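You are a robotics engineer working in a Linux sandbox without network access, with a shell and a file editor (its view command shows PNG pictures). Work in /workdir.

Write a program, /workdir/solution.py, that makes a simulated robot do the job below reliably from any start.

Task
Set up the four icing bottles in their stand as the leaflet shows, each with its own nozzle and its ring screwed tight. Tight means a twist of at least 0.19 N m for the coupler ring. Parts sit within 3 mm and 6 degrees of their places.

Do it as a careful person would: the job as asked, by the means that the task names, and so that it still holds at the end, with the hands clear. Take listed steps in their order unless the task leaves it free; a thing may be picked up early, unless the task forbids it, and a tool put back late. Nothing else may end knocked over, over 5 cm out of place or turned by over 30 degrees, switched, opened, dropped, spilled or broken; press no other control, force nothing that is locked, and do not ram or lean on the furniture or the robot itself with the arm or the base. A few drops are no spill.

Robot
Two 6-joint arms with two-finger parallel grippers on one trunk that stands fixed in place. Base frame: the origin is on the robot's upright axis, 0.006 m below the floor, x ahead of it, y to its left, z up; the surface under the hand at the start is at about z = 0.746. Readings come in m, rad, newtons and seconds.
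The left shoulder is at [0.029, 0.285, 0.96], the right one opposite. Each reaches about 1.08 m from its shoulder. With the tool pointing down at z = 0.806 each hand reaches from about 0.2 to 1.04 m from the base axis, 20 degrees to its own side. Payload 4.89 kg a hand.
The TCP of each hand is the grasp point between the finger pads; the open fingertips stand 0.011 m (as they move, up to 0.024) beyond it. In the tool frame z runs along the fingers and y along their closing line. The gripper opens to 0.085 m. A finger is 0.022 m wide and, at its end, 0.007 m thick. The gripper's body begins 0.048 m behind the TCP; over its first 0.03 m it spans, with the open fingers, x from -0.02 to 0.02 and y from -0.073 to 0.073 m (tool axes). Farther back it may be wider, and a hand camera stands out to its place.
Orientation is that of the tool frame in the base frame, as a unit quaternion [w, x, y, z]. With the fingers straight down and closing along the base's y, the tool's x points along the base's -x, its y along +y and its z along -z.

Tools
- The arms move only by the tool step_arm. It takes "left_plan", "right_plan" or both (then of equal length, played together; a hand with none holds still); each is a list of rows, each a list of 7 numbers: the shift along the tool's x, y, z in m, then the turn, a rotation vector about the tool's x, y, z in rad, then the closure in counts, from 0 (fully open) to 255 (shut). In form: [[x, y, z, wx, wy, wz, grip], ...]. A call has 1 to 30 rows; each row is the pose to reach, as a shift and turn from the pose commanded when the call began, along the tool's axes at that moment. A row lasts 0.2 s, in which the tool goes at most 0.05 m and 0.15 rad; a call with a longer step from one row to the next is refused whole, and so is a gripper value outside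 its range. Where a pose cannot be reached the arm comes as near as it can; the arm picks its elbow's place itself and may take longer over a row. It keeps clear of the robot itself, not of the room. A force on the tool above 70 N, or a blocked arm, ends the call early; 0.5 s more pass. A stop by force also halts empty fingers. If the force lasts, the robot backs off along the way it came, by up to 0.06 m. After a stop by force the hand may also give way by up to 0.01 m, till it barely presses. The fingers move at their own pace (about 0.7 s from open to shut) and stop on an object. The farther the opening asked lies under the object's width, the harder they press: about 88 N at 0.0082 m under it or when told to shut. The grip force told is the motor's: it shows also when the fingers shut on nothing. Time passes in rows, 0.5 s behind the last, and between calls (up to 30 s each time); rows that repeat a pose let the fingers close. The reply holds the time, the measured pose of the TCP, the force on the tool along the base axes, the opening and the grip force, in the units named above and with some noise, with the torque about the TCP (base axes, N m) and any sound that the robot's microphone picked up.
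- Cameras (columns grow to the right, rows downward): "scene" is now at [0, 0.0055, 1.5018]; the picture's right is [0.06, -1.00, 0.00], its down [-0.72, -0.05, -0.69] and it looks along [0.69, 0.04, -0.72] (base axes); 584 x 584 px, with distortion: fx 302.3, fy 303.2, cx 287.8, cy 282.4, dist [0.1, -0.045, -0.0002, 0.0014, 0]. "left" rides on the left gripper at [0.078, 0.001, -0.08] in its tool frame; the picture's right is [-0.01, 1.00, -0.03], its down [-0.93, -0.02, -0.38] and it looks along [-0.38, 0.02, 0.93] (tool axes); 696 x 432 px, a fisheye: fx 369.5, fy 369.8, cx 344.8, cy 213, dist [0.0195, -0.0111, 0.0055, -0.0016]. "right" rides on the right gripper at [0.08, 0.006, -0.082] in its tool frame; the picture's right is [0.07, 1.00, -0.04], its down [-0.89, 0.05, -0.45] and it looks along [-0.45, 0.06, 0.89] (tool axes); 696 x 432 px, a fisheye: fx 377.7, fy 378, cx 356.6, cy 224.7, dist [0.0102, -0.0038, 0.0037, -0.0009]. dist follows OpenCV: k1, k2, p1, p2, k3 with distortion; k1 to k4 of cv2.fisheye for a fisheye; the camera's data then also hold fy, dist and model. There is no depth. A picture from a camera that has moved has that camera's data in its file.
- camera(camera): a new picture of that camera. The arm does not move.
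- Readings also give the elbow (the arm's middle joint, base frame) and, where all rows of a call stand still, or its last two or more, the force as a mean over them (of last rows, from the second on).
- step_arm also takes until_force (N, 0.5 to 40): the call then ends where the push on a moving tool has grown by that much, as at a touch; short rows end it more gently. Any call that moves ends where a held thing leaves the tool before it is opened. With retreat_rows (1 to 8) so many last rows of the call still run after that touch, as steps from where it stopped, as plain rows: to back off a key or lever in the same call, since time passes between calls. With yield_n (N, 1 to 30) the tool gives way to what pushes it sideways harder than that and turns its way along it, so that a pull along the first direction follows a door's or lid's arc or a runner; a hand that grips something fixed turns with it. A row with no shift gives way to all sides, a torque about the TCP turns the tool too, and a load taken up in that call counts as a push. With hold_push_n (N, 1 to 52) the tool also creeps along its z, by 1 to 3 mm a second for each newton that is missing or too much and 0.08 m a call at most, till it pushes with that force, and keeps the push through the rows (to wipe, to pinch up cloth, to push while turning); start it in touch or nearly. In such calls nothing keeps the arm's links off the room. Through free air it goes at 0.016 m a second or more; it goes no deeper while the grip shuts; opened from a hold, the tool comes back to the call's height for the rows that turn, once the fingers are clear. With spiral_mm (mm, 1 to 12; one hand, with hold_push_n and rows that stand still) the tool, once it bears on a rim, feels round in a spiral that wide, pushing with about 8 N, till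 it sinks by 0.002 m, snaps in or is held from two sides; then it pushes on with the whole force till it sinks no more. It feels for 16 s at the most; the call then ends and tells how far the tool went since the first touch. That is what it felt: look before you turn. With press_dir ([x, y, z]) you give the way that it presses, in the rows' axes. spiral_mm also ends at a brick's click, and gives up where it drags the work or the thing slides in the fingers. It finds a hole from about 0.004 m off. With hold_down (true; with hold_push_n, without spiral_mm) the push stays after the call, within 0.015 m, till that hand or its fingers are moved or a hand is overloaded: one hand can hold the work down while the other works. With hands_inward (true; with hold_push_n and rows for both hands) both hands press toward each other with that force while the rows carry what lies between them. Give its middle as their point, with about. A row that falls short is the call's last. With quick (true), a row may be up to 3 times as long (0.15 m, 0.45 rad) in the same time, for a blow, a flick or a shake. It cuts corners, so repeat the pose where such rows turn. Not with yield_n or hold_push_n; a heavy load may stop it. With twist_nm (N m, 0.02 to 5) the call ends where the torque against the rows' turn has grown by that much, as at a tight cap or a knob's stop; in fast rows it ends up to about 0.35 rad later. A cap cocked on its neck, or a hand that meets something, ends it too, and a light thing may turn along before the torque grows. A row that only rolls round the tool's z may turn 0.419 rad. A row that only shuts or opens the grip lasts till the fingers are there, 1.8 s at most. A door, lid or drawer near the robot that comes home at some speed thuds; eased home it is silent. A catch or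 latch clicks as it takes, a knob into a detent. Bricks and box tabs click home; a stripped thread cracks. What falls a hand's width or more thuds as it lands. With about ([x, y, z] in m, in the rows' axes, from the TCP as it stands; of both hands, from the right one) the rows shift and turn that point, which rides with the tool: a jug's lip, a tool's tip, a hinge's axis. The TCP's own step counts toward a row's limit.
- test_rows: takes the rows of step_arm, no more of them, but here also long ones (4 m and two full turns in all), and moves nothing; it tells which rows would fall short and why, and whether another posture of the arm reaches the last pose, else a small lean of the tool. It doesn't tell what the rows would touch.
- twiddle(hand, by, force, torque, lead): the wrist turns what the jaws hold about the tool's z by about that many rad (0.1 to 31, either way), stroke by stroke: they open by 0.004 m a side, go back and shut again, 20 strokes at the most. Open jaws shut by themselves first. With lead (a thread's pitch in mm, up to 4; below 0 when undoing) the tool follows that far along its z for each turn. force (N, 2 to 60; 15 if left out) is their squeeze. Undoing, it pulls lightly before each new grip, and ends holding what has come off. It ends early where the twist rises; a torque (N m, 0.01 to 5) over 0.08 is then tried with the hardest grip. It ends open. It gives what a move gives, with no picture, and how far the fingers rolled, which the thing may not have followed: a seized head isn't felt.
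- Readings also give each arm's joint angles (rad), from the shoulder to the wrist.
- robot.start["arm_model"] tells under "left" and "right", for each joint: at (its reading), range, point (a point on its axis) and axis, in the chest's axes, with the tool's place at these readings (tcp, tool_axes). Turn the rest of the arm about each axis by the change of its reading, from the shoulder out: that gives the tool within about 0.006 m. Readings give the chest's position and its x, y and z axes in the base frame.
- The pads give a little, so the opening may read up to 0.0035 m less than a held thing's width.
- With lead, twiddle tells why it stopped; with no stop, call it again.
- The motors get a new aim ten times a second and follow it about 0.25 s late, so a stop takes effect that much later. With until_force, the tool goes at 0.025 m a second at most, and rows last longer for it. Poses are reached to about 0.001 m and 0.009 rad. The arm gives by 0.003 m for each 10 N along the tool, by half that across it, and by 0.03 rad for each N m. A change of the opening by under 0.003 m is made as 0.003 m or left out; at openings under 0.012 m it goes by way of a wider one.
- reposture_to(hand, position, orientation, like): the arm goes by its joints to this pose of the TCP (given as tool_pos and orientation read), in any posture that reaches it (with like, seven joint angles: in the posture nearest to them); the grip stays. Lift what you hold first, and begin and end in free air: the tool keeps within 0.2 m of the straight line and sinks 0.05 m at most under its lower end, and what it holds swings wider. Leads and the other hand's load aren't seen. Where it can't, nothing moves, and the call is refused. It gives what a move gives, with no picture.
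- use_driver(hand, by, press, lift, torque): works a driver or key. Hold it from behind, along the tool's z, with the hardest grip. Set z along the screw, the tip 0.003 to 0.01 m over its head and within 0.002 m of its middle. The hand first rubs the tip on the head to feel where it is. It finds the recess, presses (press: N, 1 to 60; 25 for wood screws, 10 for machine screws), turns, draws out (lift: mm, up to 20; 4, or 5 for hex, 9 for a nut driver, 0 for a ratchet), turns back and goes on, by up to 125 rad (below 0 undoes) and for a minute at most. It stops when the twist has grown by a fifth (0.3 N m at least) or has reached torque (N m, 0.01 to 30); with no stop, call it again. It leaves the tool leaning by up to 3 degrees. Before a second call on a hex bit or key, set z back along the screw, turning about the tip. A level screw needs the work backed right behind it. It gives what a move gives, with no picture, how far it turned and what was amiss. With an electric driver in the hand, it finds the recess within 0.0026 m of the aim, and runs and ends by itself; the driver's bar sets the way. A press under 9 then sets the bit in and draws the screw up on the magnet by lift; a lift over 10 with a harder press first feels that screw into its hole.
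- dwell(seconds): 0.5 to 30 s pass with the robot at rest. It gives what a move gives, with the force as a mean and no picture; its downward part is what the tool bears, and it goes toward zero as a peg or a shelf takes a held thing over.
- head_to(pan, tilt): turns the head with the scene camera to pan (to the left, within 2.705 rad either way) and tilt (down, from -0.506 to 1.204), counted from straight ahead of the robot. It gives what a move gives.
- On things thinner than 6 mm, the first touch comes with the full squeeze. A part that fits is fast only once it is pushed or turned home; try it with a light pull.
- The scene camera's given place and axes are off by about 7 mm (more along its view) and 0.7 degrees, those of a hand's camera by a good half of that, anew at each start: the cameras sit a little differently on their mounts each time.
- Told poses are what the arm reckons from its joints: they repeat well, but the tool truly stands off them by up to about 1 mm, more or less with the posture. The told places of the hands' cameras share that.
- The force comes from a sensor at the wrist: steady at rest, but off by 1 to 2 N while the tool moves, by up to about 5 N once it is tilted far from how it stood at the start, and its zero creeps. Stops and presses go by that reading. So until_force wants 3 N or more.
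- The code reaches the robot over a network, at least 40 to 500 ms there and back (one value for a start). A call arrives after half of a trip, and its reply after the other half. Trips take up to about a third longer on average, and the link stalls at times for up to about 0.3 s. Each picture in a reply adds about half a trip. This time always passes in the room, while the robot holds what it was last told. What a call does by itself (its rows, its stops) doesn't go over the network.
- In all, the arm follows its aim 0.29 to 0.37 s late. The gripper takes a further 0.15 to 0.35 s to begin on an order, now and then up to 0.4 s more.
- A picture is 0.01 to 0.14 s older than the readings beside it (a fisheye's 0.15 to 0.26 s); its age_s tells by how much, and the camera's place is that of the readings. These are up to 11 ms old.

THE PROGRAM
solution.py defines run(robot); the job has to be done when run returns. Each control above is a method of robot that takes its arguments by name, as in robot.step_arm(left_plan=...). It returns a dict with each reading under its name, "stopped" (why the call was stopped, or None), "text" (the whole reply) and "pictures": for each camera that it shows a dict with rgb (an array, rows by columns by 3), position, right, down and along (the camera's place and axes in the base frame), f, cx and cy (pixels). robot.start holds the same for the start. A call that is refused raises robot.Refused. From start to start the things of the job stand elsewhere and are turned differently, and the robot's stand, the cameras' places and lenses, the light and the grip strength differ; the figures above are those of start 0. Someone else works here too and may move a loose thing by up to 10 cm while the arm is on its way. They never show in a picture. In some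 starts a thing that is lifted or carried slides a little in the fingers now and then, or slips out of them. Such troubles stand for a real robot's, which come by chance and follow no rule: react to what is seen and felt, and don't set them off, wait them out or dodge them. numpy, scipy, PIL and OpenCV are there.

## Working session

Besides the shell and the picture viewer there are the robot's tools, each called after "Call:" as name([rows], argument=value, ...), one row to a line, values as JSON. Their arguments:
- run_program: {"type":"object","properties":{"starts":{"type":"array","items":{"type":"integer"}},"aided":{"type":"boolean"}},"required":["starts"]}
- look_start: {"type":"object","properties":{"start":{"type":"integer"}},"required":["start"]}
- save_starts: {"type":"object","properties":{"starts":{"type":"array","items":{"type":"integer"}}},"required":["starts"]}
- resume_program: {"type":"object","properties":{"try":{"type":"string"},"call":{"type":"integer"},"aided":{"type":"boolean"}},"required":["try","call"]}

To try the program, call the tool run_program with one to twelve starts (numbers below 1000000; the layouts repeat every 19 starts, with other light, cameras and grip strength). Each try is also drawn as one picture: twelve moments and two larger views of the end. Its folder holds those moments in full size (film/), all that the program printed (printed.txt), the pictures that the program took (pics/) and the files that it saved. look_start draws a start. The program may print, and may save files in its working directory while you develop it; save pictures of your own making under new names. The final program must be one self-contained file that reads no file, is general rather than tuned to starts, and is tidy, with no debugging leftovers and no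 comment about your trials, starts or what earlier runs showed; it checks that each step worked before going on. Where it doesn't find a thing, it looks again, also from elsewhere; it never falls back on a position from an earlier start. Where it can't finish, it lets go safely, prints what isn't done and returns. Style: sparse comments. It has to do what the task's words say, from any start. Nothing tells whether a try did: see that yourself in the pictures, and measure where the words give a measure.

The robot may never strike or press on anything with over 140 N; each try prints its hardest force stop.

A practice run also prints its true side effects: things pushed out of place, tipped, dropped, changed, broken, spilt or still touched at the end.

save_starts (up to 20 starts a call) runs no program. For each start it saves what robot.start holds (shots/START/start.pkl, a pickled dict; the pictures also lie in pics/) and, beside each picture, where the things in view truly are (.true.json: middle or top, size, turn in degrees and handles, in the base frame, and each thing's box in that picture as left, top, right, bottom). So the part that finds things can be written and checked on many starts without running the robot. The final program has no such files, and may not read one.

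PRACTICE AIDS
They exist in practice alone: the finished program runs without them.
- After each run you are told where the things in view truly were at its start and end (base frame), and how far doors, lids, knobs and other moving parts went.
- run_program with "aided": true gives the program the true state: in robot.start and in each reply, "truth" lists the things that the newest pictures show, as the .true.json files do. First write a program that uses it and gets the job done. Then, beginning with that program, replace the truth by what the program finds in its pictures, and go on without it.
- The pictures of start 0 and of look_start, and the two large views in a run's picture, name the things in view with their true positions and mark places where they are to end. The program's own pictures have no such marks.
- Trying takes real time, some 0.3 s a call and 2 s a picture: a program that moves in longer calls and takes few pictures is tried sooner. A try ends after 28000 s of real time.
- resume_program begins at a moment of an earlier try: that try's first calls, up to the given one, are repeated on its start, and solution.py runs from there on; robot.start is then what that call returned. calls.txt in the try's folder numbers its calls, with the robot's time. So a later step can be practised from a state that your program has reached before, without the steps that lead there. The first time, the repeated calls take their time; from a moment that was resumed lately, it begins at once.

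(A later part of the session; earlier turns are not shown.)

```bash
cd /workdir && cat dev/p4_find.py dev/p5_parts.py dev/p6_arm.py
```

```text
# Finding the large things in a picture

GRID = 0.004


def match_pattern(views, images, z, area, half, paint, yaws, noise):
    """Where the level pattern paint(x, y) at height z correlates best with the views' images, and how well."""
    def cells(reach):
        return np.meshgrid(*(GRID * np.arange(-round(r / GRID), round(r / GRID) + 1) for r in reach), indexing="ij")

    pattern = cv2.GaussianBlur(paint(*cells(half)).astype(np.float32), (0, 0), 0.7)
    middle, reach = np.mean(area, 1), np.ptp(area, axis=1) / 2
    x, y = cells([norm(reach) + max(half)] * 2)
    top, seen = 0, 0
    for view, image in zip(views, images):
        pixels = view.project(np.stack([x + middle[0], y + middle[1], np.full_like(x, z)], -1))
        shown = view.shows(pixels)[..., None].astype(np.float32)
        top, seen = top + shown * np.atleast_3d(view.sample(pixels, image)), seen + shown
    if not np.any(seen):
        return -1, None
    top = np.where(seen > 0, top / np.maximum(seen, 1), np.median((top / np.maximum(seen, 1))[seen[..., 0] > 0], axis=0))
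    grain = np.random.default_rng(0).normal(0, noise, top.shape).astype(np.float32)
    inner = tuple(slice(n // 2, -(n // 2)) for n in pattern.shape[:2])
    spots, best = np.stack([x[inner], y[inner]], -1), (-1, None)
    for yaw in yaws:
        warp = cv2.getRotationMatrix2D(((len(x) - 1) / 2,) * 2, -np.degrees(yaw), 1)
        scores = cv2.matchTemplate(np.atleast_3d(cv2.warpAffine(top, warp, x.shape, borderMode=cv2.BORDER_REPLICATE))
                                   + grain, pattern, cv2.TM_CCOEFF_NORMED)
        places = spots @ yawed(yaw)[:2, :2].T
        scores[np.any(np.abs(places) > reach, -1)] = -1
        at = np.unravel_index(scores.argmax(), scores.shape)
        if scores[at] > best[0]:
            best = scores[at], Pose([*(middle + places[at]), z], yawed(yaw))
    return best


def within(x, y, centre, half):
    return (np.abs(x - centre[0]) < half[0]) & (np.abs(y - centre[1]) < half[1])


def around(pose, reach):
    return pose.p[:2, None] + vec(-reach, reach)


def spot_stand(views, table, area=((0.3, 0.95), (-0.4, 0.45))):
    def paint(x, y):
        out = np.where(within(x, y, (0, 0), (0.15, 0.05)), 225.0, 160.0)[..., None] * np.ones(3)
        for at, rgb in zip(POCKET_X, LABEL_RGB):
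            out[within(x, y, (at, POCKET_Y), (POCKET_HALF, POCKET_HALF))] = 125
            out[within(x, y, (at, -0.0335), (0.025, 0.008))] = rgb * 0.85
        return out

    score, pose = match_pattern(views, [view.image for view in views], table + STAND_HEIGHT, area, (0.175, 0.075),
                                paint, np.radians(np.arange(0, 360, 4)), 4)
    return pose if score > 0.35 else None


def spot_pan(view, table):
    def paint(x, y):
        return np.where(within(x, y, MAT_AT, MAT_HALF), 1.0, np.where(within(x, y, (0, 0), PAN_HALF), -0.6, 0.0))

    blueness = np.log((view.image[..., 2] + 8) / (view.image[..., 0] + 8))
    ground = vec(*itertools.product(np.linspace(0.4, 0.85, 15), np.linspace(-0.35, 0.45, 15), [table]))
    blueness = np.clip(blueness - np.median(view.sample(view.project(ground), blueness)), -0.2, 0.3)
    score, pose = match_pattern([view], [blueness], table + PAN_RIM, [(0.4, 1.0), (-0.6, 0.2)], PAN_HALF + 0.02,
                                paint, np.radians(np.arange(0, 360, 4)), 0.03)
    return pose if score > 0.45 else None


def spot_leaflet(view, table):
    """The middle of the leaflet's lower edge; x points away from its face."""
    def paint(x, y):
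        return ((x > 0) & (np.abs(y) < 0.21 + 0.08 * x)) * 1.0

    score, pose = match_pattern([view], [np.log(view.image.min(-1) + 8)], table, [(0.7, 1.15), (-0.4, 0.4)], (0.04, 0.26),
                                paint, np.radians(np.arange(-24, 25, 2)), 0.06)
    return pose if score > 0.5 else None


def spot_wall(view, table):
    """The line where the table meets the lighter wall on its left; y points into the wall."""
    brightness = np.log(view.image.mean(-1) + 8)
    along, offsets, best = np.linspace(-0.25, 0.3, 40), np.arange(0.4, 0.98, 0.004), (0.02, None)
    for yaw in np.radians(np.arange(-20, 21)):
        R = yawed(yaw)
        line = vec(0.7, 0, table) + offsets[:, None, None] * vec(0, 1, 0) + along[:, None] * R[:, 0]
        step = np.subtract(*(view.sample(view.project(line + s * R[:, 1]), brightness) for s in (0.012, -0.012)))
        score = np.percentile(step, 35, axis=1)
        if score.max() > best[0]:
            best = score.max(), Pose([0.7, offsets[score.argmax()], table], R)
    return best[1]


# Finding and measuring the parts

def leanings(*rings):
    """Directions in rings round the upright, each given as (tilt in degrees, number)."""
    return vec(*[np.cos(np.radians(tilt)) * UP + np.sin(np.radians(tilt)) * level(2 * np.pi * k / n)
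                 for tilt, n in rings for k in range(n)])


def posed(shape, middle, axis):
    return Pose(middle - axis * shape.height / 2, swing(UP, axis))


def middle_of(shape, pose):
    return pose.p + pose.axis * shape.height / 2


def edge_scores(shape, views, middles, axes):
    """How well the views' edges bear out the shape, for each middle and each axis."""
    spots, normals = shape.templates
    bins = (np.angle(normals) * 8 / np.pi + 32.5).astype(np.float32)
    total, weight = np.zeros((len(middles), len(axes))), np.zeros(len(middles))
    for view in views:
        centre = view.project(middles)
        seen = np.flatnonzero(view.shows(centre, 10) & (norm(view.eye - middles) < 0.55))
        toward = view.eye - middles[seen]
        worth = np.clip((0.6 - norm(toward)) / 0.3, 0, 1)
        toward, centre = unit(toward), centre[seen] @ (1, 1j)
        slopes = np.stack([view.project(middles[seen] + 1e-3 * d) @ (1, 1j) - centre for d in np.eye(3)], 1) * 1e3
        for k, axis in enumerate(axes):
            cos = np.clip(toward @ axis, -1, 1)
            row = np.round(np.degrees(np.arccos(cos)) / TEMPLATE_STEP).astype(int)
            scale = (slopes * unit(axis - cos[:, None] * toward)).sum(1).astype(np.complex64)
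            pixels = centre.astype(np.complex64)[:, None] + scale[:, None] * spots[row] + (0.5 + 0.5j)
            u, v = (np.clip(c, 0, n - 1).astype(np.int32) for c, n in zip((pixels.real, pixels.imag), view.size))
            direction = (bins[row] + np.angle(scale)[:, None] * np.float32(8 / np.pi)).astype(np.int32) & 7
            total[seen, k] += worth * view.edges.take((v * int(view.size[0]) + u) * 8 + direction).mean(1)
        weight[seen] += worth
    return total / (weight[:, None] + 0.5)


def fit_part(shape, views, guess, shift=0.004, tilt=0.15, reaches=(5, 4, 3, 2, 2), hidden=None):
    """The pose near the guess that lays the shape's outline on edges, and the share of it that lies on them."""
    middle = middle_of(shape, guess)
    views = [view for view in views if view.shows(view.project(guess.place(shape.surface))).mean() > 0.25]
    if not views:
        return guess, 0.0

    def pose_of(x):
        R = guess.R @ turn(x[3:])
        return Pose(middle + x[:3] - R[:, 2] * shape.height / 2, R)

    def outlines(x):
        pose = pose_of(x)
        found = [shape.outline(pose, view.eye) for view in views]
        if hidden:
            found = [(*o[:3], o[3] & ~hidden(o[0], view.eye)) for o, view in zip(found, views)]
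        return list(zip(views, found))

    x, support = fit_edges(outlines, np.zeros(6), np.r_[np.ones(3) * shift, tilt, tilt, 0.2], reaches)
    return pose_of(x), support[:, 0].sum() / max(support[:, 1].sum(), 30)


def locate(shape, views, guess, reach=(0.004, 0.004, 0.004), lean=16, **options):
    """Like fit_part, for a guess that may be further off."""
    middles = middle_of(shape, guess) + vec(*itertools.product(*(np.arange(-r, r + 1e-4, 0.002) for r in reach)))
    axes = leanings((0, 1), *[(tilt, tilt) for tilt in range(8, lean + 1, 8)]) @ guess.R.T
    scores = edge_scores(shape, views, middles, axes)
    starts = [guess] + [Pose(middles[scores[:, k].argmax()] - axes[k] * shape.height / 2, swing(guess.axis, axes[k]) @ guess.R)
                        for k in np.argsort(-scores.max(0))[:3]]
    fits = [fit_part(shape, views, start, **options) for start in starts]
    return max(fits, key=lambda fit: fit[1] + 0.03 * (fit is fits[0]))


def colour_of(views, shape, pose):
    """A part's colour, against the white of the stand."""
    points = pose.place(np.outer(np.linspace(0.15, 0.65, 6) * shape.height, UP))
    samples = []
    for view in views:
        across = 0.4 * shape.radius * frame_along(unit(view.eye - pose.p))[:, :2].T
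        pixels = view.project((points[:, None] + np.vstack([across, -across])).reshape(-1, 3))
        samples.append(view.sample(pixels)[view.shows(pixels)] / view.white)
    samples = np.vstack(samples)
    return np.median(samples, 0) if len(samples) else np.ones(3)


def proposals(shape, views, ground, axes, count, least):
    """The likeliest poses of the shape when it rests on these points."""
    rest = -((shape.surface - shape.height / 2 * UP) @ np.array([swing(UP, a)[2] for a in axes]).T).min(0).round(3)
    scores = np.empty((len(ground), len(axes)))
    for height in np.unique(rest):
        scores[:, rest == height] = edge_scores(shape, views, ground + height * UP, axes[rest == height])
    best, found = scores.max(1), []
    while len(found) < count and best.max() > least:
        i = best.argmax()
        k = scores[i].argmax()
        found.append(posed(shape, ground[i] + rest[k] * UP, axes[k]))
        best[norm(ground[:, :2] - ground[i, :2]) < shape.radius] = 0
    return found


def tint_mismatch(seen, expected):
    seen, expected = seen + 0.01, vec(*expected) + 0.01
    return np.hypot(norm(seen / seen.sum() - expected / expected.sum()) / 0.045, np.log(seen.sum() / expected.sum()) / 0.3)


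class Part:
    """A bottle, nozzle or ring. Its pose has the middle of its base as origin and is None while it is missing."""
    spins = (0,)

    def __init__(self, tint, shape):
        self.tint, self.shape = tint, shape
        self.pose = self.last_seen = None
        self.seated = False
        self.failed_grasps = []

    def __str__(self):
        return f"the {self.tint} {type(self).__name__.lower()}"

    @property
    def middle(self):
        return middle_of(self.shape, self.pose)

    def distance(self, points):
        return self.shape.distance(self.pose.local(points))

    def hides(self, points, eye):
        return self.shape.hides(self.pose.local(points), self.pose.local(eye), 0.0005)

    def rest_at(self, pose):
        if pose.tilt < 0.06:
            pose = Pose(middle_of(self.shape, pose) - self.shape.height / 2 * UP, swing(pose.axis, UP) @ pose.R)
        self.pose = pose

    def lose(self, near=None):
        self.last_seen = self.middle if near is None else near
        self.pose, self.seated = None, False


class Bottle(Part):
    rough, resting, spins = ANY_BOTTLE, leanings((0, 1), (90, 60)), (0, 0.52, 1.05)
    width, squeeze, entry, clearing, lying = 0.042, 0.004, 0.028, 0.046, 90


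class Nozzle(Part):
    rough, resting = ANY_CONE, leanings((0, 1), (86, 30), (103, 30))
    width, squeeze, entry, clearing, lying = 0.0225, 0.004, 0.01, 0.042, 102


class Ring(Part):
    rough, resting = RING, leanings((0, 1), (25, 8), (90, 20), (155, 8), (180, 1))
    width, squeeze, entry, clearing, lying = 0.036, 0.0045, 0.045, 0.062, 90


def recognise(parts, views, ground, others):
    """Finds loose parts of one kind that rest on the ground points, clear of the others; returns those it found."""
    kind, claims = type(parts[0]), []
    for guess in proposals(kind.rough, views, ground, kind.resting, len(parts) + 6, 0.4):
        if any(other.distance(middle_of(kind.rough, guess)[None])[0] < 0.004 for other in others):
            continue
        tint, fits = colour_of(views, kind.rough, guess), {}
        for part in parts:
            mismatch = tint_mismatch(tint, TINTS[part.tint])
            if mismatch > 3.3:
                continue
            if part.shape not in fits:
                fits[part.shape] = max((locate(part.shape, views, guess.spun(spin)) for spin in kind.spins),
                                       key=lambda fit: fit[1])
            pose, support = fits[part.shape]
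            moved = 0.03 if part.pose is None else min(norm(pose.p - part.pose.p), 0.04)
            if support > 0.53:
                claims.append((support - 0.01 * mismatch ** 2 - moved, part, pose))
    found = []
    for _, part, pose in sorted(claims, key=lambda claim: -claim[0]):
        middle = middle_of(part.shape, pose)[None]
        if part not in found and all(other.distance(middle)[0] > 0.006 for other in found + others):
            part.rest_at(pose)
            found.append(part)
    return found


# The arms

UPPER_ARM, FOREARM, WRIST_SIDE, WRIST_LINK, HAND_LENGTH = 0.425, 0.392, 0.134, 0.1, 0.242
ROLL_LIMIT = 2.95
OPEN = 0.085


class Stuck(Exception):
    """A step cannot be done."""


class Missing(Stuck):
    """A part cannot be found."""


def fingertip(opening):
    """How far the fingertips stand beyond the TCP."""
    return np.sqrt(0.0575 ** 2 - (opening / 2 - 0.0057) ** 2) - 0.033


def counts(opening):
    return float(np.interp(opening, (0, 0.0083, 0.0182, 0.0323, 0.0452, 0.0584, 0.0723, 0.085),
                           (255, 230, 200, 160, 120, 80, 40, 0)))


def finger_parts(opening):
    """Pad and linkage of the finger on +y, as balls (x, y, z, radius) in the tool's axes."""
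    y, z = opening * 500, fingertip(opening) * 1000
    rim = [(0, 0), (3.5, 0), (7, 0), (7, 3), (10, 6)] + [(13.5, d) for d in (6, 10, 14, 19, 25, 31)] \
        + [(0, d) for d in (4, 9, 15, 22, 30, 37)]
    pad = [(x, y + out, z - back, 0) for x in np.linspace(-11, 11, 7) for out, back in rim]
    links = [(x, *at, 7) for x in (-12.5, 0, 12.5) for at in np.linspace((y + 7.5, z - 44.5), (13, -77), 6)]
    links += [(x, y + 17, z - 49, 7) for x in (-7, 7)]
    links += [(x, *at, 8) for x in (-10, 10) for at in np.linspace((y + 25, z - 53), (62, -72 - y / 3), 5)]
    return vec(*pad) / 1000, vec(*links) / 1000


PALM = vec(*[(x, y, -58, 10) for x in (-8, 8) for y in (-12, 0, 12)], (0, 25, -80, 19), (0, -25, -80, 19),
           (0, 0, -118, 38), (0, 0, -150, 38), (0, 0, -190, 42), (0, 0, -242, 45), (0, 0, -270, 45), (52, 0, -115, 12),
           *[(-45, y, z, 15) for y in (-7, 7) for z in (-94, -113)]) / 1000


class Posture:
    """How an arm stands for a pose of its tool."""

    def __init__(self, arm, tool):
        centre = tool.p - HAND_LENGTH * tool.axis - arm.base
        self.bearing = heading(centre) + arm.sign * np.arcsin(min(1, WRIST_SIDE / norm(centre[:2])))
        M = yawed(-self.bearing) @ tool.R @ DOWN
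        self.pitch, self.lean = np.arctan2(M[0, 2], M[2, 2]), -np.arcsin(np.clip(M[1, 2], -1, 1))
        self.roll = np.arctan2(M[1, 0], M[1, 1])
        out, side = level(self.bearing), arm.sign * level(self.bearing + np.pi / 2)
        link = np.cos(self.pitch) * out - np.sin(self.pitch) * UP
        wrist = centre - WRIST_LINK * link + WRIST_SIDE * side
        self.span = np.hypot(wrist @ out, wrist[2])
        lift = np.arctan2(wrist[2], wrist @ out) + np.arccos(np.clip(
            (UPPER_ARM ** 2 + self.span ** 2 - FOREARM ** 2) / (2 * UPPER_ARM * self.span), -1, 1))
        elbow = UPPER_ARM * (np.cos(lift) * out + np.sin(lift) * UP)
        self.forearm = arm.base + np.linspace(wrist, elbow, 8)
        joints = [centre - k * link for k in (0.05, 0.1, 0.12)] + [wrist - 0.065 * side, wrist + 0.012 * side]
        self.balls = np.c_[np.vstack([arm.base + np.array(joints), self.forearm]), np.r_[[0.047] * 12, 0.07]]
        self.possible = (0.24 < self.span < UPPER_ARM + FOREARM - 0.008 and abs(self.roll) < ROLL_LIMIT
                         and abs(self.lean) < 1.2 and -1.75 < self.pitch < 1.3 and centre @ out > 0.2)

    @property
    def angles(self):
        return vec(self.bearing, self.pitch, self.lean, self.roll)

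    @property
    def strain(self):
        return (max(0, self.span - 0.78) / 0.03) ** 2 + (max(0, abs(self.lean) - 0.8) / 0.4) ** 2 \
            + (max(0, abs(self.roll) - 1.6) / 1.5) ** 2


def from_angles(bearing, pitch, lean, roll):
    return yawed(bearing) @ turn([0, pitch, 0]) @ turn([lean, 0, 0]) @ yawed(roll) @ DOWN


def eased(length, step):
    """Fractions of a move, row by row, with a soft start and end."""
    n = int(np.ceil(length / step))
    speeds = np.r_[0.35, 0.7, np.ones(n - 2), 0.7, 0.35] if n > 2 else np.r_[0.5, np.ones(max(n - 1, 0)), 0.5]
    return np.cumsum(speeds) / speeds.sum()


class Link:
    """The robot and its latest readings."""

    def __init__(self, robot):
        self.robot, self.state = robot, dict(robot.start)

    def call(self, name, **arguments):
        try:
            reply = getattr(self.robot, name)(**arguments)
        except self.robot.Refused as refusal:
            raise Stuck(f"{name} was refused: {refusal}") from refusal
        self.state.update(reply)
        return reply


class Arm:
    def __init__(self, link, side):
        self.link, self.side, self.sign = link, side, 1 if side == "left" else -1
        self.base = vec(*link.state["arm_model"][side]["point"][0]) + link.state["chest position"]
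        self.mount, self.white = np.zeros(6), 200.0
        view = View(link.state["pictures"][side], self.mount)
        self.told_camera = self.tool.inverse() @ Pose(view.eye, view.axes)
        self.asked = OPEN
        self.load = self.held = None

    def reading(self, name):
        return np.array(self.link.state[f"{self.side}_{name}"], float)

    @property
    def tool(self):
        return Pose(self.reading("tool_pos"), Rotation.from_quat(np.roll(self.reading("orientation"), -1)).as_matrix())

    @property
    def opening(self):
        return float(np.clip(self.reading("grip_width"), 0, OPEN))

    @property
    def gripping(self):
        return self.opening > self.asked + 0.0012 and self.reading("finger_force") > 5

    @property
    def camera(self):
        return self.told_camera @ Pose(self.mount[:3], turn(self.mount[3:]))

    def hand_balls(self, opening):
        finger = np.vstack(finger_parts(opening))
        return np.vstack([finger, finger * (1, -1, 1, 1), PALM, [*self.camera.backed(0.014).p, 0.023]])

    def picture(self):
        """A picture of the hand's camera, with what the fingers hide marked."""
        view = View(self.link.call("camera", camera=self.side)["pictures"][self.side], self.mount, self.white)
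        view.tool = Pose(view.told_eye, view.told_axes) @ self.told_camera.inverse()
        for balls, mirror in itertools.product(finger_parts(self.opening), (1, -1)):
            points = np.vstack([balls[:, :3] + balls[:, 3:] * d for d in np.vstack([np.eye(3), -np.eye(3)])])
            view.block(view.tool.place(points * (1, mirror, 1)), 5 if self.mount.any() else 22)
        return view

    def check_load(self):
        if self.load and not self.gripping:
            part, self.load = self.load, None
            part.lose(self.tool.p)
            raise Stuck(f"{part} slipped out of the fingers")

    def follow(self, poses, **options):
        """Takes the tool through these poses, a row each; returns why it stopped, if it did."""
        while poses:
            start, rows = self.tool, []
            for pose in poses[:30]:
                step = start.inverse() @ pose
                if norm(rotvec(step.R)) > 2.8:
                    break
                rows.append([*map(float, step.p), *map(float, rotvec(step.R)), counts(self.asked)])
            poses = poses[len(rows):]
            stopped = self.link.call("step_arm", **{f"{self.side}_plan": rows}, **options)["stopped"]
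            self.check_load()
            if stopped:
                return stopped
        return None

    def line(self, goal, step=0.03, rest=1, **options):
        """A straight move, for short ways and small turns."""
        start = self.tool
        spin = rotvec(start.R.T @ goal.R)
        parts = eased(max(norm(goal.p - start.p), norm(spin) * step / 0.08), step)
        return self.follow([Pose(start.p + s * (goal.p - start.p), start.R @ turn(s * spin)) for s in parts]
                           + [goal] * rest, **options)

    def settle(self, goal, **options):
        if norm(goal.p - self.tool.p) > 0.0003 or norm(rotvec(self.tool.R.T @ goal.R)) > 0.004:
            return self.line(goal, **options)
        return None

    def feel_in(self):
        """Presses the load down and feels round till it sinks."""
        rows = [[0, 0, 0, 0, 0, 0, counts(self.asked)]] * 3
        self.link.call("step_arm", **{f"{self.side}_plan": rows}, hold_push_n=6, spiral_mm=4,
                       press_dir=[float(c) for c in -self.tool.R[2]])
        log("feel", self.link.state["stopped"], self.tool.p, self.link.state["text"].split("head pan")[-1])
        self.check_load()

    def grip(self, opening):
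        self.asked = opening
        self.link.call("step_arm", **{f"{self.side}_plan": [[0, 0, 0, 0, 0, 0, counts(opening)]] * 2})
```

```bash
cd /workdir && cat dev/p7_world.py dev/p8_plan.py
```

```text
# What is known of the table, and the ways through it

class World:
    def __init__(self, arms):
        self.arms, self.table = arms, TABLE_GUESS
        self.scene = self.stand = self.pan = self.leaflet = self.wall = None
        self.parts = []
        self.unknown_below = 0.14
        self.doubt = 0.035

    def distance(self, points, skip=()):
        """Distance from each point to the nearest thing."""
        d = points[:, 2] - self.table - self.unknown_below
        q = self.wall.local(points)
        d = np.minimum(d, -q[:, 1] - self.doubt)
        d = np.minimum(d, prism_distance(q[:, 1] + 1.22, q[:, 2], -1, 0.09))
        q = self.leaflet.local(points)
        d = np.minimum(d, 0.2 - q[:, 0])
        face = np.maximum(0.437 * q[:, 2] - 0.899 * q[:, 0], np.abs(q[:, 1]) - 0.21)
        d = np.minimum(d, np.maximum(face, q[:, 2] - 0.27) - self.doubt)
        low = np.flatnonzero(points[:, 2] < self.table + 0.3)
        points, near = points[low], d[low]
        if self.stand not in skip:
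            near = np.minimum(near, box_distance(self.stand.local(points), (0, 0, -0.02), (0.15, 0.05, 0.02)))
        if self.pan is not None:
            q = self.pan.local(points)
            z, edge = q[:, 2] + PAN_RIM, box_distance(q[:, :2], 0, PAN_HALF - 0.012) - 0.012
            peg = norm(q[:, None, :2] - PEGS).min(1) - 0.0075
            for sideways, top in ((edge, PAN_FLOOR), (np.abs(edge + 0.003) - 0.003, PAN_RIM), (peg, PEG_TOP),
                                  (box_distance(q[:, :2], MAT_AT, MAT_HALF), PAN_RIM)):
                near = np.minimum(near, prism_distance(sideways, z, -1, top))
        for part in self.parts:
            if part.pose is not None and part not in skip:
                close = norm(points - part.middle) < 0.2
                near[close] = np.minimum(near[close], part.distance(points[close]))
        d[low] = near
        return d

    def floor(self, points):
        """Height of whatever level surface lies under each point."""
        z = np.full(points.shape[:-1], self.table)
        if self.pan is not None:
            x, y, _ = np.moveaxis(self.pan.local(points), -1, 0)
            z = z + np.where(within(x, y, MAT_AT, MAT_HALF), PAN_RIM, PAN_FLOOR * within(x, y, (0, 0), PAN_HALF))
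        x, y, _ = np.moveaxis(self.stand.local(points), -1, 0)
        return np.where(within(x, y, (0, 0), (0.15, 0.05)), self.stand.p[2], z)

    def on_table(self, points, margin):
        across = self.wall.local(points)[:, 1]
        return (across < -margin) & (across > margin - 1.22) & (self.leaflet.local(points)[:, 0] < 0.2 - margin)

    def ground(self, points):
        """Points at every height at which a part may rest there."""
        points = points[self.on_table(points, 0.01)]
        points[:, 2] = self.floor(points) + 0.001
        uneven = box_distance(self.pan.local(points)[:, :2], 0, PAN_HALF) < 0.02
        return np.vstack([points[~uneven]] + [points[uneven] * (1, 1, 0) + (self.table + z) * UP
                                              for z in (0.002, 0.008, PAN_RIM)])

    def free_spots(self, part):
        """A few places on the bare table with room round them, near the middle between the arms."""
        spots = grid((0.42, 0.8), (-0.35, 0.35), 0.02) + self.table * UP
        round_about = np.vstack([r * leanings((90, 12)) for r in (0.02, 0.045, 0.07)]) + 0.01 * UP
        room = self.distance((spots[:, None] + round_about).reshape(-1, 3), (part,)).reshape(len(spots), -1).min(1)
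        spots, found = spots[(room > 0.009) & self.plain(spots)], []
        while len(spots) and len(found) < 4:
            found.append(spots[(norm(spots[:, :2] - (0.55, 0)) + 0.5 * norm(spots - part.middle)).argmin()])
            spots = spots[norm(spots - found[-1]) > 0.1]
        return found

    def plain(self, spots):
        """Where the head's first picture shows no edge of anything nearby."""
        pixels = self.scene.project(spots[:, None] + grid((-0.03, 0.03), (-0.03, 0.03), 0.01))
        return self.scene.sample(pixels, self.scene.edges.max(-1)).max(1) < 0.5

    def move_stand(self, stand):
        change = stand @ self.stand.inverse()
        for part in self.parts:
            if part.seated:
                part.pose = change @ part.pose
        self.stand = stand

    def hider(self, *seen):
        """A test of which points are hidden from an eye by the stand or by parts other than these."""
        def hidden(points, eye):
            out = box_distance(self.stand.local(points), (0, 0, -0.021), (0.15, 0.05, 0.02)) < 0
            for part in self.parts:
                if part.pose is not None and part not in seen:
                    behind = norm(np.cross(unit(points - eye), part.middle - eye)) < 0.6 * part.shape.height + 0.012
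                    if behind.any():
                        out[behind] |= part.hides(points[behind], eye)
            return out

        return hidden

    def rest(self, arm):
        y = min(0.45, self.wall.place(vec(-0.25, -0.27, 0))[1]) if arm.side == "left" else -0.55
        return Pose([0.42, y, self.table + 0.27], DOWN)

    def gaps(self, arm, tools, opening, skip=(), load=None, alone=False):
        """Least gap to anything at each pose of the tool, -1 where it is out of reach; alone: the other arm rests."""
        hand = arm.hand_balls(opening)
        bulk = hand[hand[:, 3] > 0.011]
        # Fingertips may come close to things; the rest of the arm keeps further off.
        hand[:, 3] += np.where(hand[:, 3] > 0.011, 0.005, 0)
        if load is not None:
            hand = np.vstack([hand, load])
        other = next(a for a in self.arms if a is not arm)
        aside = self.rest(other) if alone else other.tool
        others = np.vstack([Posture(other, aside).balls, np.c_[aside.place(bulk[:, :3]), bulk[:, 3]], [*aside.p, 0.06]])
        gaps = np.full(len(tools), -1.0)
        postures = [(i, Posture(arm, tool)) for i, tool in enumerate(tools)]
        postures = [(i, posture) for i, posture in postures if posture.possible]
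        for first in range(0, len(postures), 100):
            batch = postures[first:first + 100]
            balls = np.array([np.vstack([np.c_[tools[i].place(hand[:, :3]), hand[:, 3]], p.balls + (0, 0, 0, 0.01)])
                              for i, p in batch])
            least = (self.distance(balls[..., :3].reshape(-1, 3), skip).reshape(len(batch), -1) - balls[..., 3]).min(1)
            for (i, posture), own, gap in zip(batch, balls, least):
                own = own[own[:, 3] > 0.012]
                apart = (norm(own[:, None, :3] - others[:, :3]) - own[:, 3:] - others[:, 3]).min() - 0.02
                front = own[:len(bulk)][bulk[:, 2] > -0.16]
                folded = (norm(front[:, None, :3] - posture.forearm) - front[:, 3:]).min() - 0.055
                gaps[i] = min(gap, apart, max(folded, 0.03) if folded > 0 else folded)
        return gaps

    def route(self, arm, goal, opening):
        """Rows of a clear way to the goal, as low as will do, or None."""
        start = arm.tool
        first, last = Posture(arm, start).angles, Posture(arm, goal).angles
        load, skip = None, (arm.load,)
        if arm.load:
            load = np.pad(arm.held.place(arm.load.shape.surface), ((0, 0), (0, 1)))
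        ends = self.gaps(arm, [start, goal], opening, skip, load)
        ends[0] = ends[0] if ends[0] > -1 else 0.01
        pace = 0.75 if arm.load else 1.0

        def leg(a, b, s0, s1):
            spin = np.abs(last - first) * (s1 - s0)
            length = max(norm(b - a), (norm(spin[1:]) + spin[0]) * 0.045 / 0.135)
            if length < 0.001:
                return []
            return [Pose(a + s * (b - a), from_angles(*(first + (s0 + s * (s1 - s0)) * (last - first))))
                    for s in eased(length, 0.045 * pace)]

        def via(p, height, inward):
            return vec(*(p - inward * unit(p - arm.base))[:2], max(p[2], height))

        low, high = sorted((start.p[2], goal.p[2]))
        options = [(low, 0)] + [(high + rise, inward) for rise in (0, 0.03, 0.06, 0.1, 0.15, 0.22)
                                for inward in (0, 0.04, 0.1)]
        best = -np.inf, None
        for height, inward in options:
            a, b = via(start.p, height, inward), via(goal.p, height, inward)
            rows = leg(start.p, a, 0, 0) + leg(a, b, 0, 1) + leg(b, goal.p, 1, 1) + [goal]
            halves = [Pose((u.p + v.p) / 2, u.R @ turn(rotvec(u.R.T @ v.R) / 2)) for u, v in zip([start] + rows, rows)]
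            way = np.array([pose.p for pose in rows + halves])
            need = np.minimum(0.022, np.minimum(ends[0] + 0.2 * norm(way - start.p), ends[1] + 0.2 * norm(way - goal.p)))
            spare = (self.gaps(arm, rows + halves, opening, skip, load) - need).min()
            if spare > -0.003:
                return rows
            best = max(best, (spare, rows), key=lambda option: option[0])
        return best[1] if best[0] > -0.01 else None

    def viewpoints(self, arm, target, distance, tilts):
        """Clear poses of the tool from which its camera looks at the target, from as near the distance as may be."""
        turns = [yawed(bearing) @ turn([0, -tilt, 0]) @ DOWN
                 for tilt in tilts for bearing in np.radians(np.arange(-180, 180, 30))]
        found = []
        for more in (0, 0.03, 0.07):
            tools = [Pose(target - R @ (arm.camera.p + (distance + more) * arm.camera.axis), R) for R in turns]
            clear = self.gaps(arm, tools, OPEN) > 0.015
            found += [tool for tool, ok in zip(tools, clear) if ok and Posture(arm, tool).strain < 1]
            turns = [R for R, ok in zip(turns, clear) if not ok]
        return found

    def coverage(self, arm, points, wanted, distance):
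        """Poses of the tool that between them show each point from so many clearly different sides."""
        targets = [points.mean(0)]
        while norm(points[:, None] - targets).min(1).max() > 0.11:
            far = points[norm(points[:, None] - targets).min(1).argmax()]
            targets.append(far + 0.05 * unit(targets[0] - far))
        tools = [tool for target in targets for tool in self.viewpoints(arm, target, distance, (-0.1, 0.25))]
        if not tools:
            return []
        cameras = [tool @ arm.camera for tool in tools]
        x, y, z = np.moveaxis([camera.local(points) for camera in cameras], -1, 0)
        lines = np.array([camera.p - points for camera in cameras])
        worth = (np.abs(x) < z) * (y > -0.55 * z) * (y < 0.25 * z) * np.clip(2.2 - norm(lines) / distance, 0, 1)
        need, novelty, chosen = np.full(len(points), float(wanted)), np.ones(worth.shape), []
        while len(chosen) < 12:
            gain = np.minimum(worth * novelty, need)
            best = (gain * (0.3 + need / wanted)).sum(1).argmax()
            if chosen and gain[best].mean() < 0.12:
                break
            need -= gain[best]
            apart = np.clip(norm(unit(lines) - unit(lines[best])) / 0.5, 0, 1)
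            novelty = np.minimum(novelty, np.where(worth[best] > 0, apart, 1))
            chosen.append(tools[best])
        return chosen


# Choosing a hand and a grasp

HOVER = 0.05
Plan = namedtuple("Plan", "cost arm grasp width opening spin goal")


def grasps(part):
    """Poses of the tool in the part's axes, each with the width between the pads."""
    for degrees in (0, 15, -15, 30, -30, 45, -45, 60, -60, 75, -75, 90, -90, 120, -120, 135, -135):
        R = turn([0, np.radians(degrees), 0]) @ DOWN
        if isinstance(part, Bottle):
            height, from_tip, from_side = 0.072 - 0.0002 * min(abs(degrees), 60), 0.012, 0.011
        else:
            # The pads' lowest corner stays above the base, clear of a nozzle's flange.
            height, from_tip, from_side = 0.01, *(np.interp(abs(degrees), (0, 15, 45, 75, 90), mm) / 1000
                                                  for mm in ((7, 5.5, 5, 5, 6), (11, 6.5, 5, 6, 7)))
        touch = vec(np.sign(degrees) * (from_side - 0.011), 0, fingertip(part.width) - from_tip)
        if abs(degrees) <= 90 or isinstance(part, Ring):
            yield Pose(height * UP - R @ touch, R), part.width
    if isinstance(part, Nozzle):
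        for side in (1, -1):
            R, length = turn([side * np.pi / 2, 0, 0]), part.shape.height
            yield Pose(length / 2 * UP - R[:, 2] * (fingertip(length) - 0.001), R), length


def passage_costs(world, arm, part, tools, width, opening, rise):
    """How awkward it is to reach each pose with open fingers, close them and lift by rise; inf where it won't do."""
    costs = np.full(len(tools), np.inf)
    for i, tool in enumerate(tools):
        if tool.axis[2] < 0.05:
            costs[i] = (np.pi - tool.tilt) ** 2 + Posture(arm, tool).strain
    checks = [(width, 0, 0), (opening, 0, 0), (opening, 0.004, 0), (opening, 0.012, 0), (opening, 0.027, 0),
              (opening, HOVER, 0), (width, 0, rise / 2), (width, 0, rise)]
    for span, back, up in checks:
        left = np.flatnonzero(np.isfinite(costs))
        gaps = world.gaps(arm, [tools[i].backed(back).shifted(up * UP) for i in left], span, (part,), alone=True)
        costs[left] += np.where(gaps > 0.0003, 0.002 / (np.abs(gaps) + 0.001), np.inf)
    return costs


def plan_move(world, part, goals, favoured):
    """The easiest way to take a part to one of these poses, or None."""
    spins = np.radians(np.arange(0, 360, 90 if isinstance(part, Bottle) else 10))
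    lowest = np.cross(part.pose.axis, UP) @ part.pose.R
    if not isinstance(part, Bottle) and norm(lowest) > 0.01:
        spins = spins + heading(lowest)
    best = None
    for (grasp, width), arm, slack in itertools.product(grasps(part), world.arms, (0.013, 0.007)):
        extra = (arm is not favoured) * 1.5 + (slack < 0.01) * 1.2
        picks = [part.pose.spun(spin) @ grasp for spin in spins]
        pick_costs = extra + passage_costs(world, arm, part, picks, width, width + slack, 0.03)
        for failed in part.failed_grasps:
            pick_costs += [3 * np.exp(-(np.abs(np.abs(failed.T @ tool.R) - np.eye(3)).max() / 0.4) ** 2) for tool in picks]
        if pick_costs.min() >= (best.cost if best else np.inf):
            continue
        places = [goal @ grasp for goal in goals]
        place_costs = passage_costs(world, arm, part, places, width, width + 0.012, part.clearing)
        turning = norm(np.array([Posture(arm, tool).angles for tool in picks])[:, None]
                       - [Posture(arm, tool).angles for tool in places])
        costs = pick_costs[:, None] + place_costs + 0.1 * turning
        i, j = np.unravel_index(costs.argmin(), costs.shape)
        if costs[i, j] < (best.cost if best else np.inf):
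            best = Plan(costs[i, j], arm, grasp, width, width + slack, spins[i], goals[j])
    return best


def landings(world, part, tilts):
    """Poses in which the part may be set down on the bare table."""
    turns = [yawed(a) @ turn([0, np.radians(tilt), 0]) for tilt in tilts for a in np.radians(np.arange(0, 360, 30))]
    return [Pose(spot - (part.shape.surface @ R[2]).min() * UP, R) for spot in world.free_spots(part) for R in turns]


def plan_relay(world, part, favoured):
    """A move to the bare table, upright if it can be, for a part that cannot go straight to its place."""
    return (plan_move(world, part, landings(world, part, (0,)), favoured)
            or plan_move(world, part, landings(world, part, (part.lying,)), favoured))


def plan_landing(world, arm):
    goals = landings(world, arm.load, (0, arm.load.lying))
    costs = passage_costs(world, arm, arm.load, [goal @ arm.held.inverse() for goal in goals],
                          arm.opening, arm.opening + 0.012, arm.load.clearing)
    if not np.isfinite(costs).any():
        raise Stuck(f"there is no room for {arm.load}")
    return goals[(costs + [goal.tilt for goal in goals]).argmin()]


def plan_turning(world, ring, favoured):
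    """The easiest way to take a seated ring from straight above."""
    grasp, width = next(grasps(ring))
    spins, plans = np.radians(np.arange(0, 360, 15)), []
    for arm in world.arms:
        tools = [ring.pose.spun(spin) @ grasp for spin in spins]
        costs = passage_costs(world, arm, ring, tools, width, width + 0.013, HOVER + 0.02) + (arm is not favoured)
        costs += [0.2 * norm(rotvec(arm.tool.R.T @ tool.R)) for tool in tools]
        plans.append(Plan(costs.min(), arm, grasp, width, width + 0.013, spins[costs.argmin()], None))
    best = min(plans, key=lambda plan: plan.cost)
    return best if np.isfinite(best.cost) else None
```

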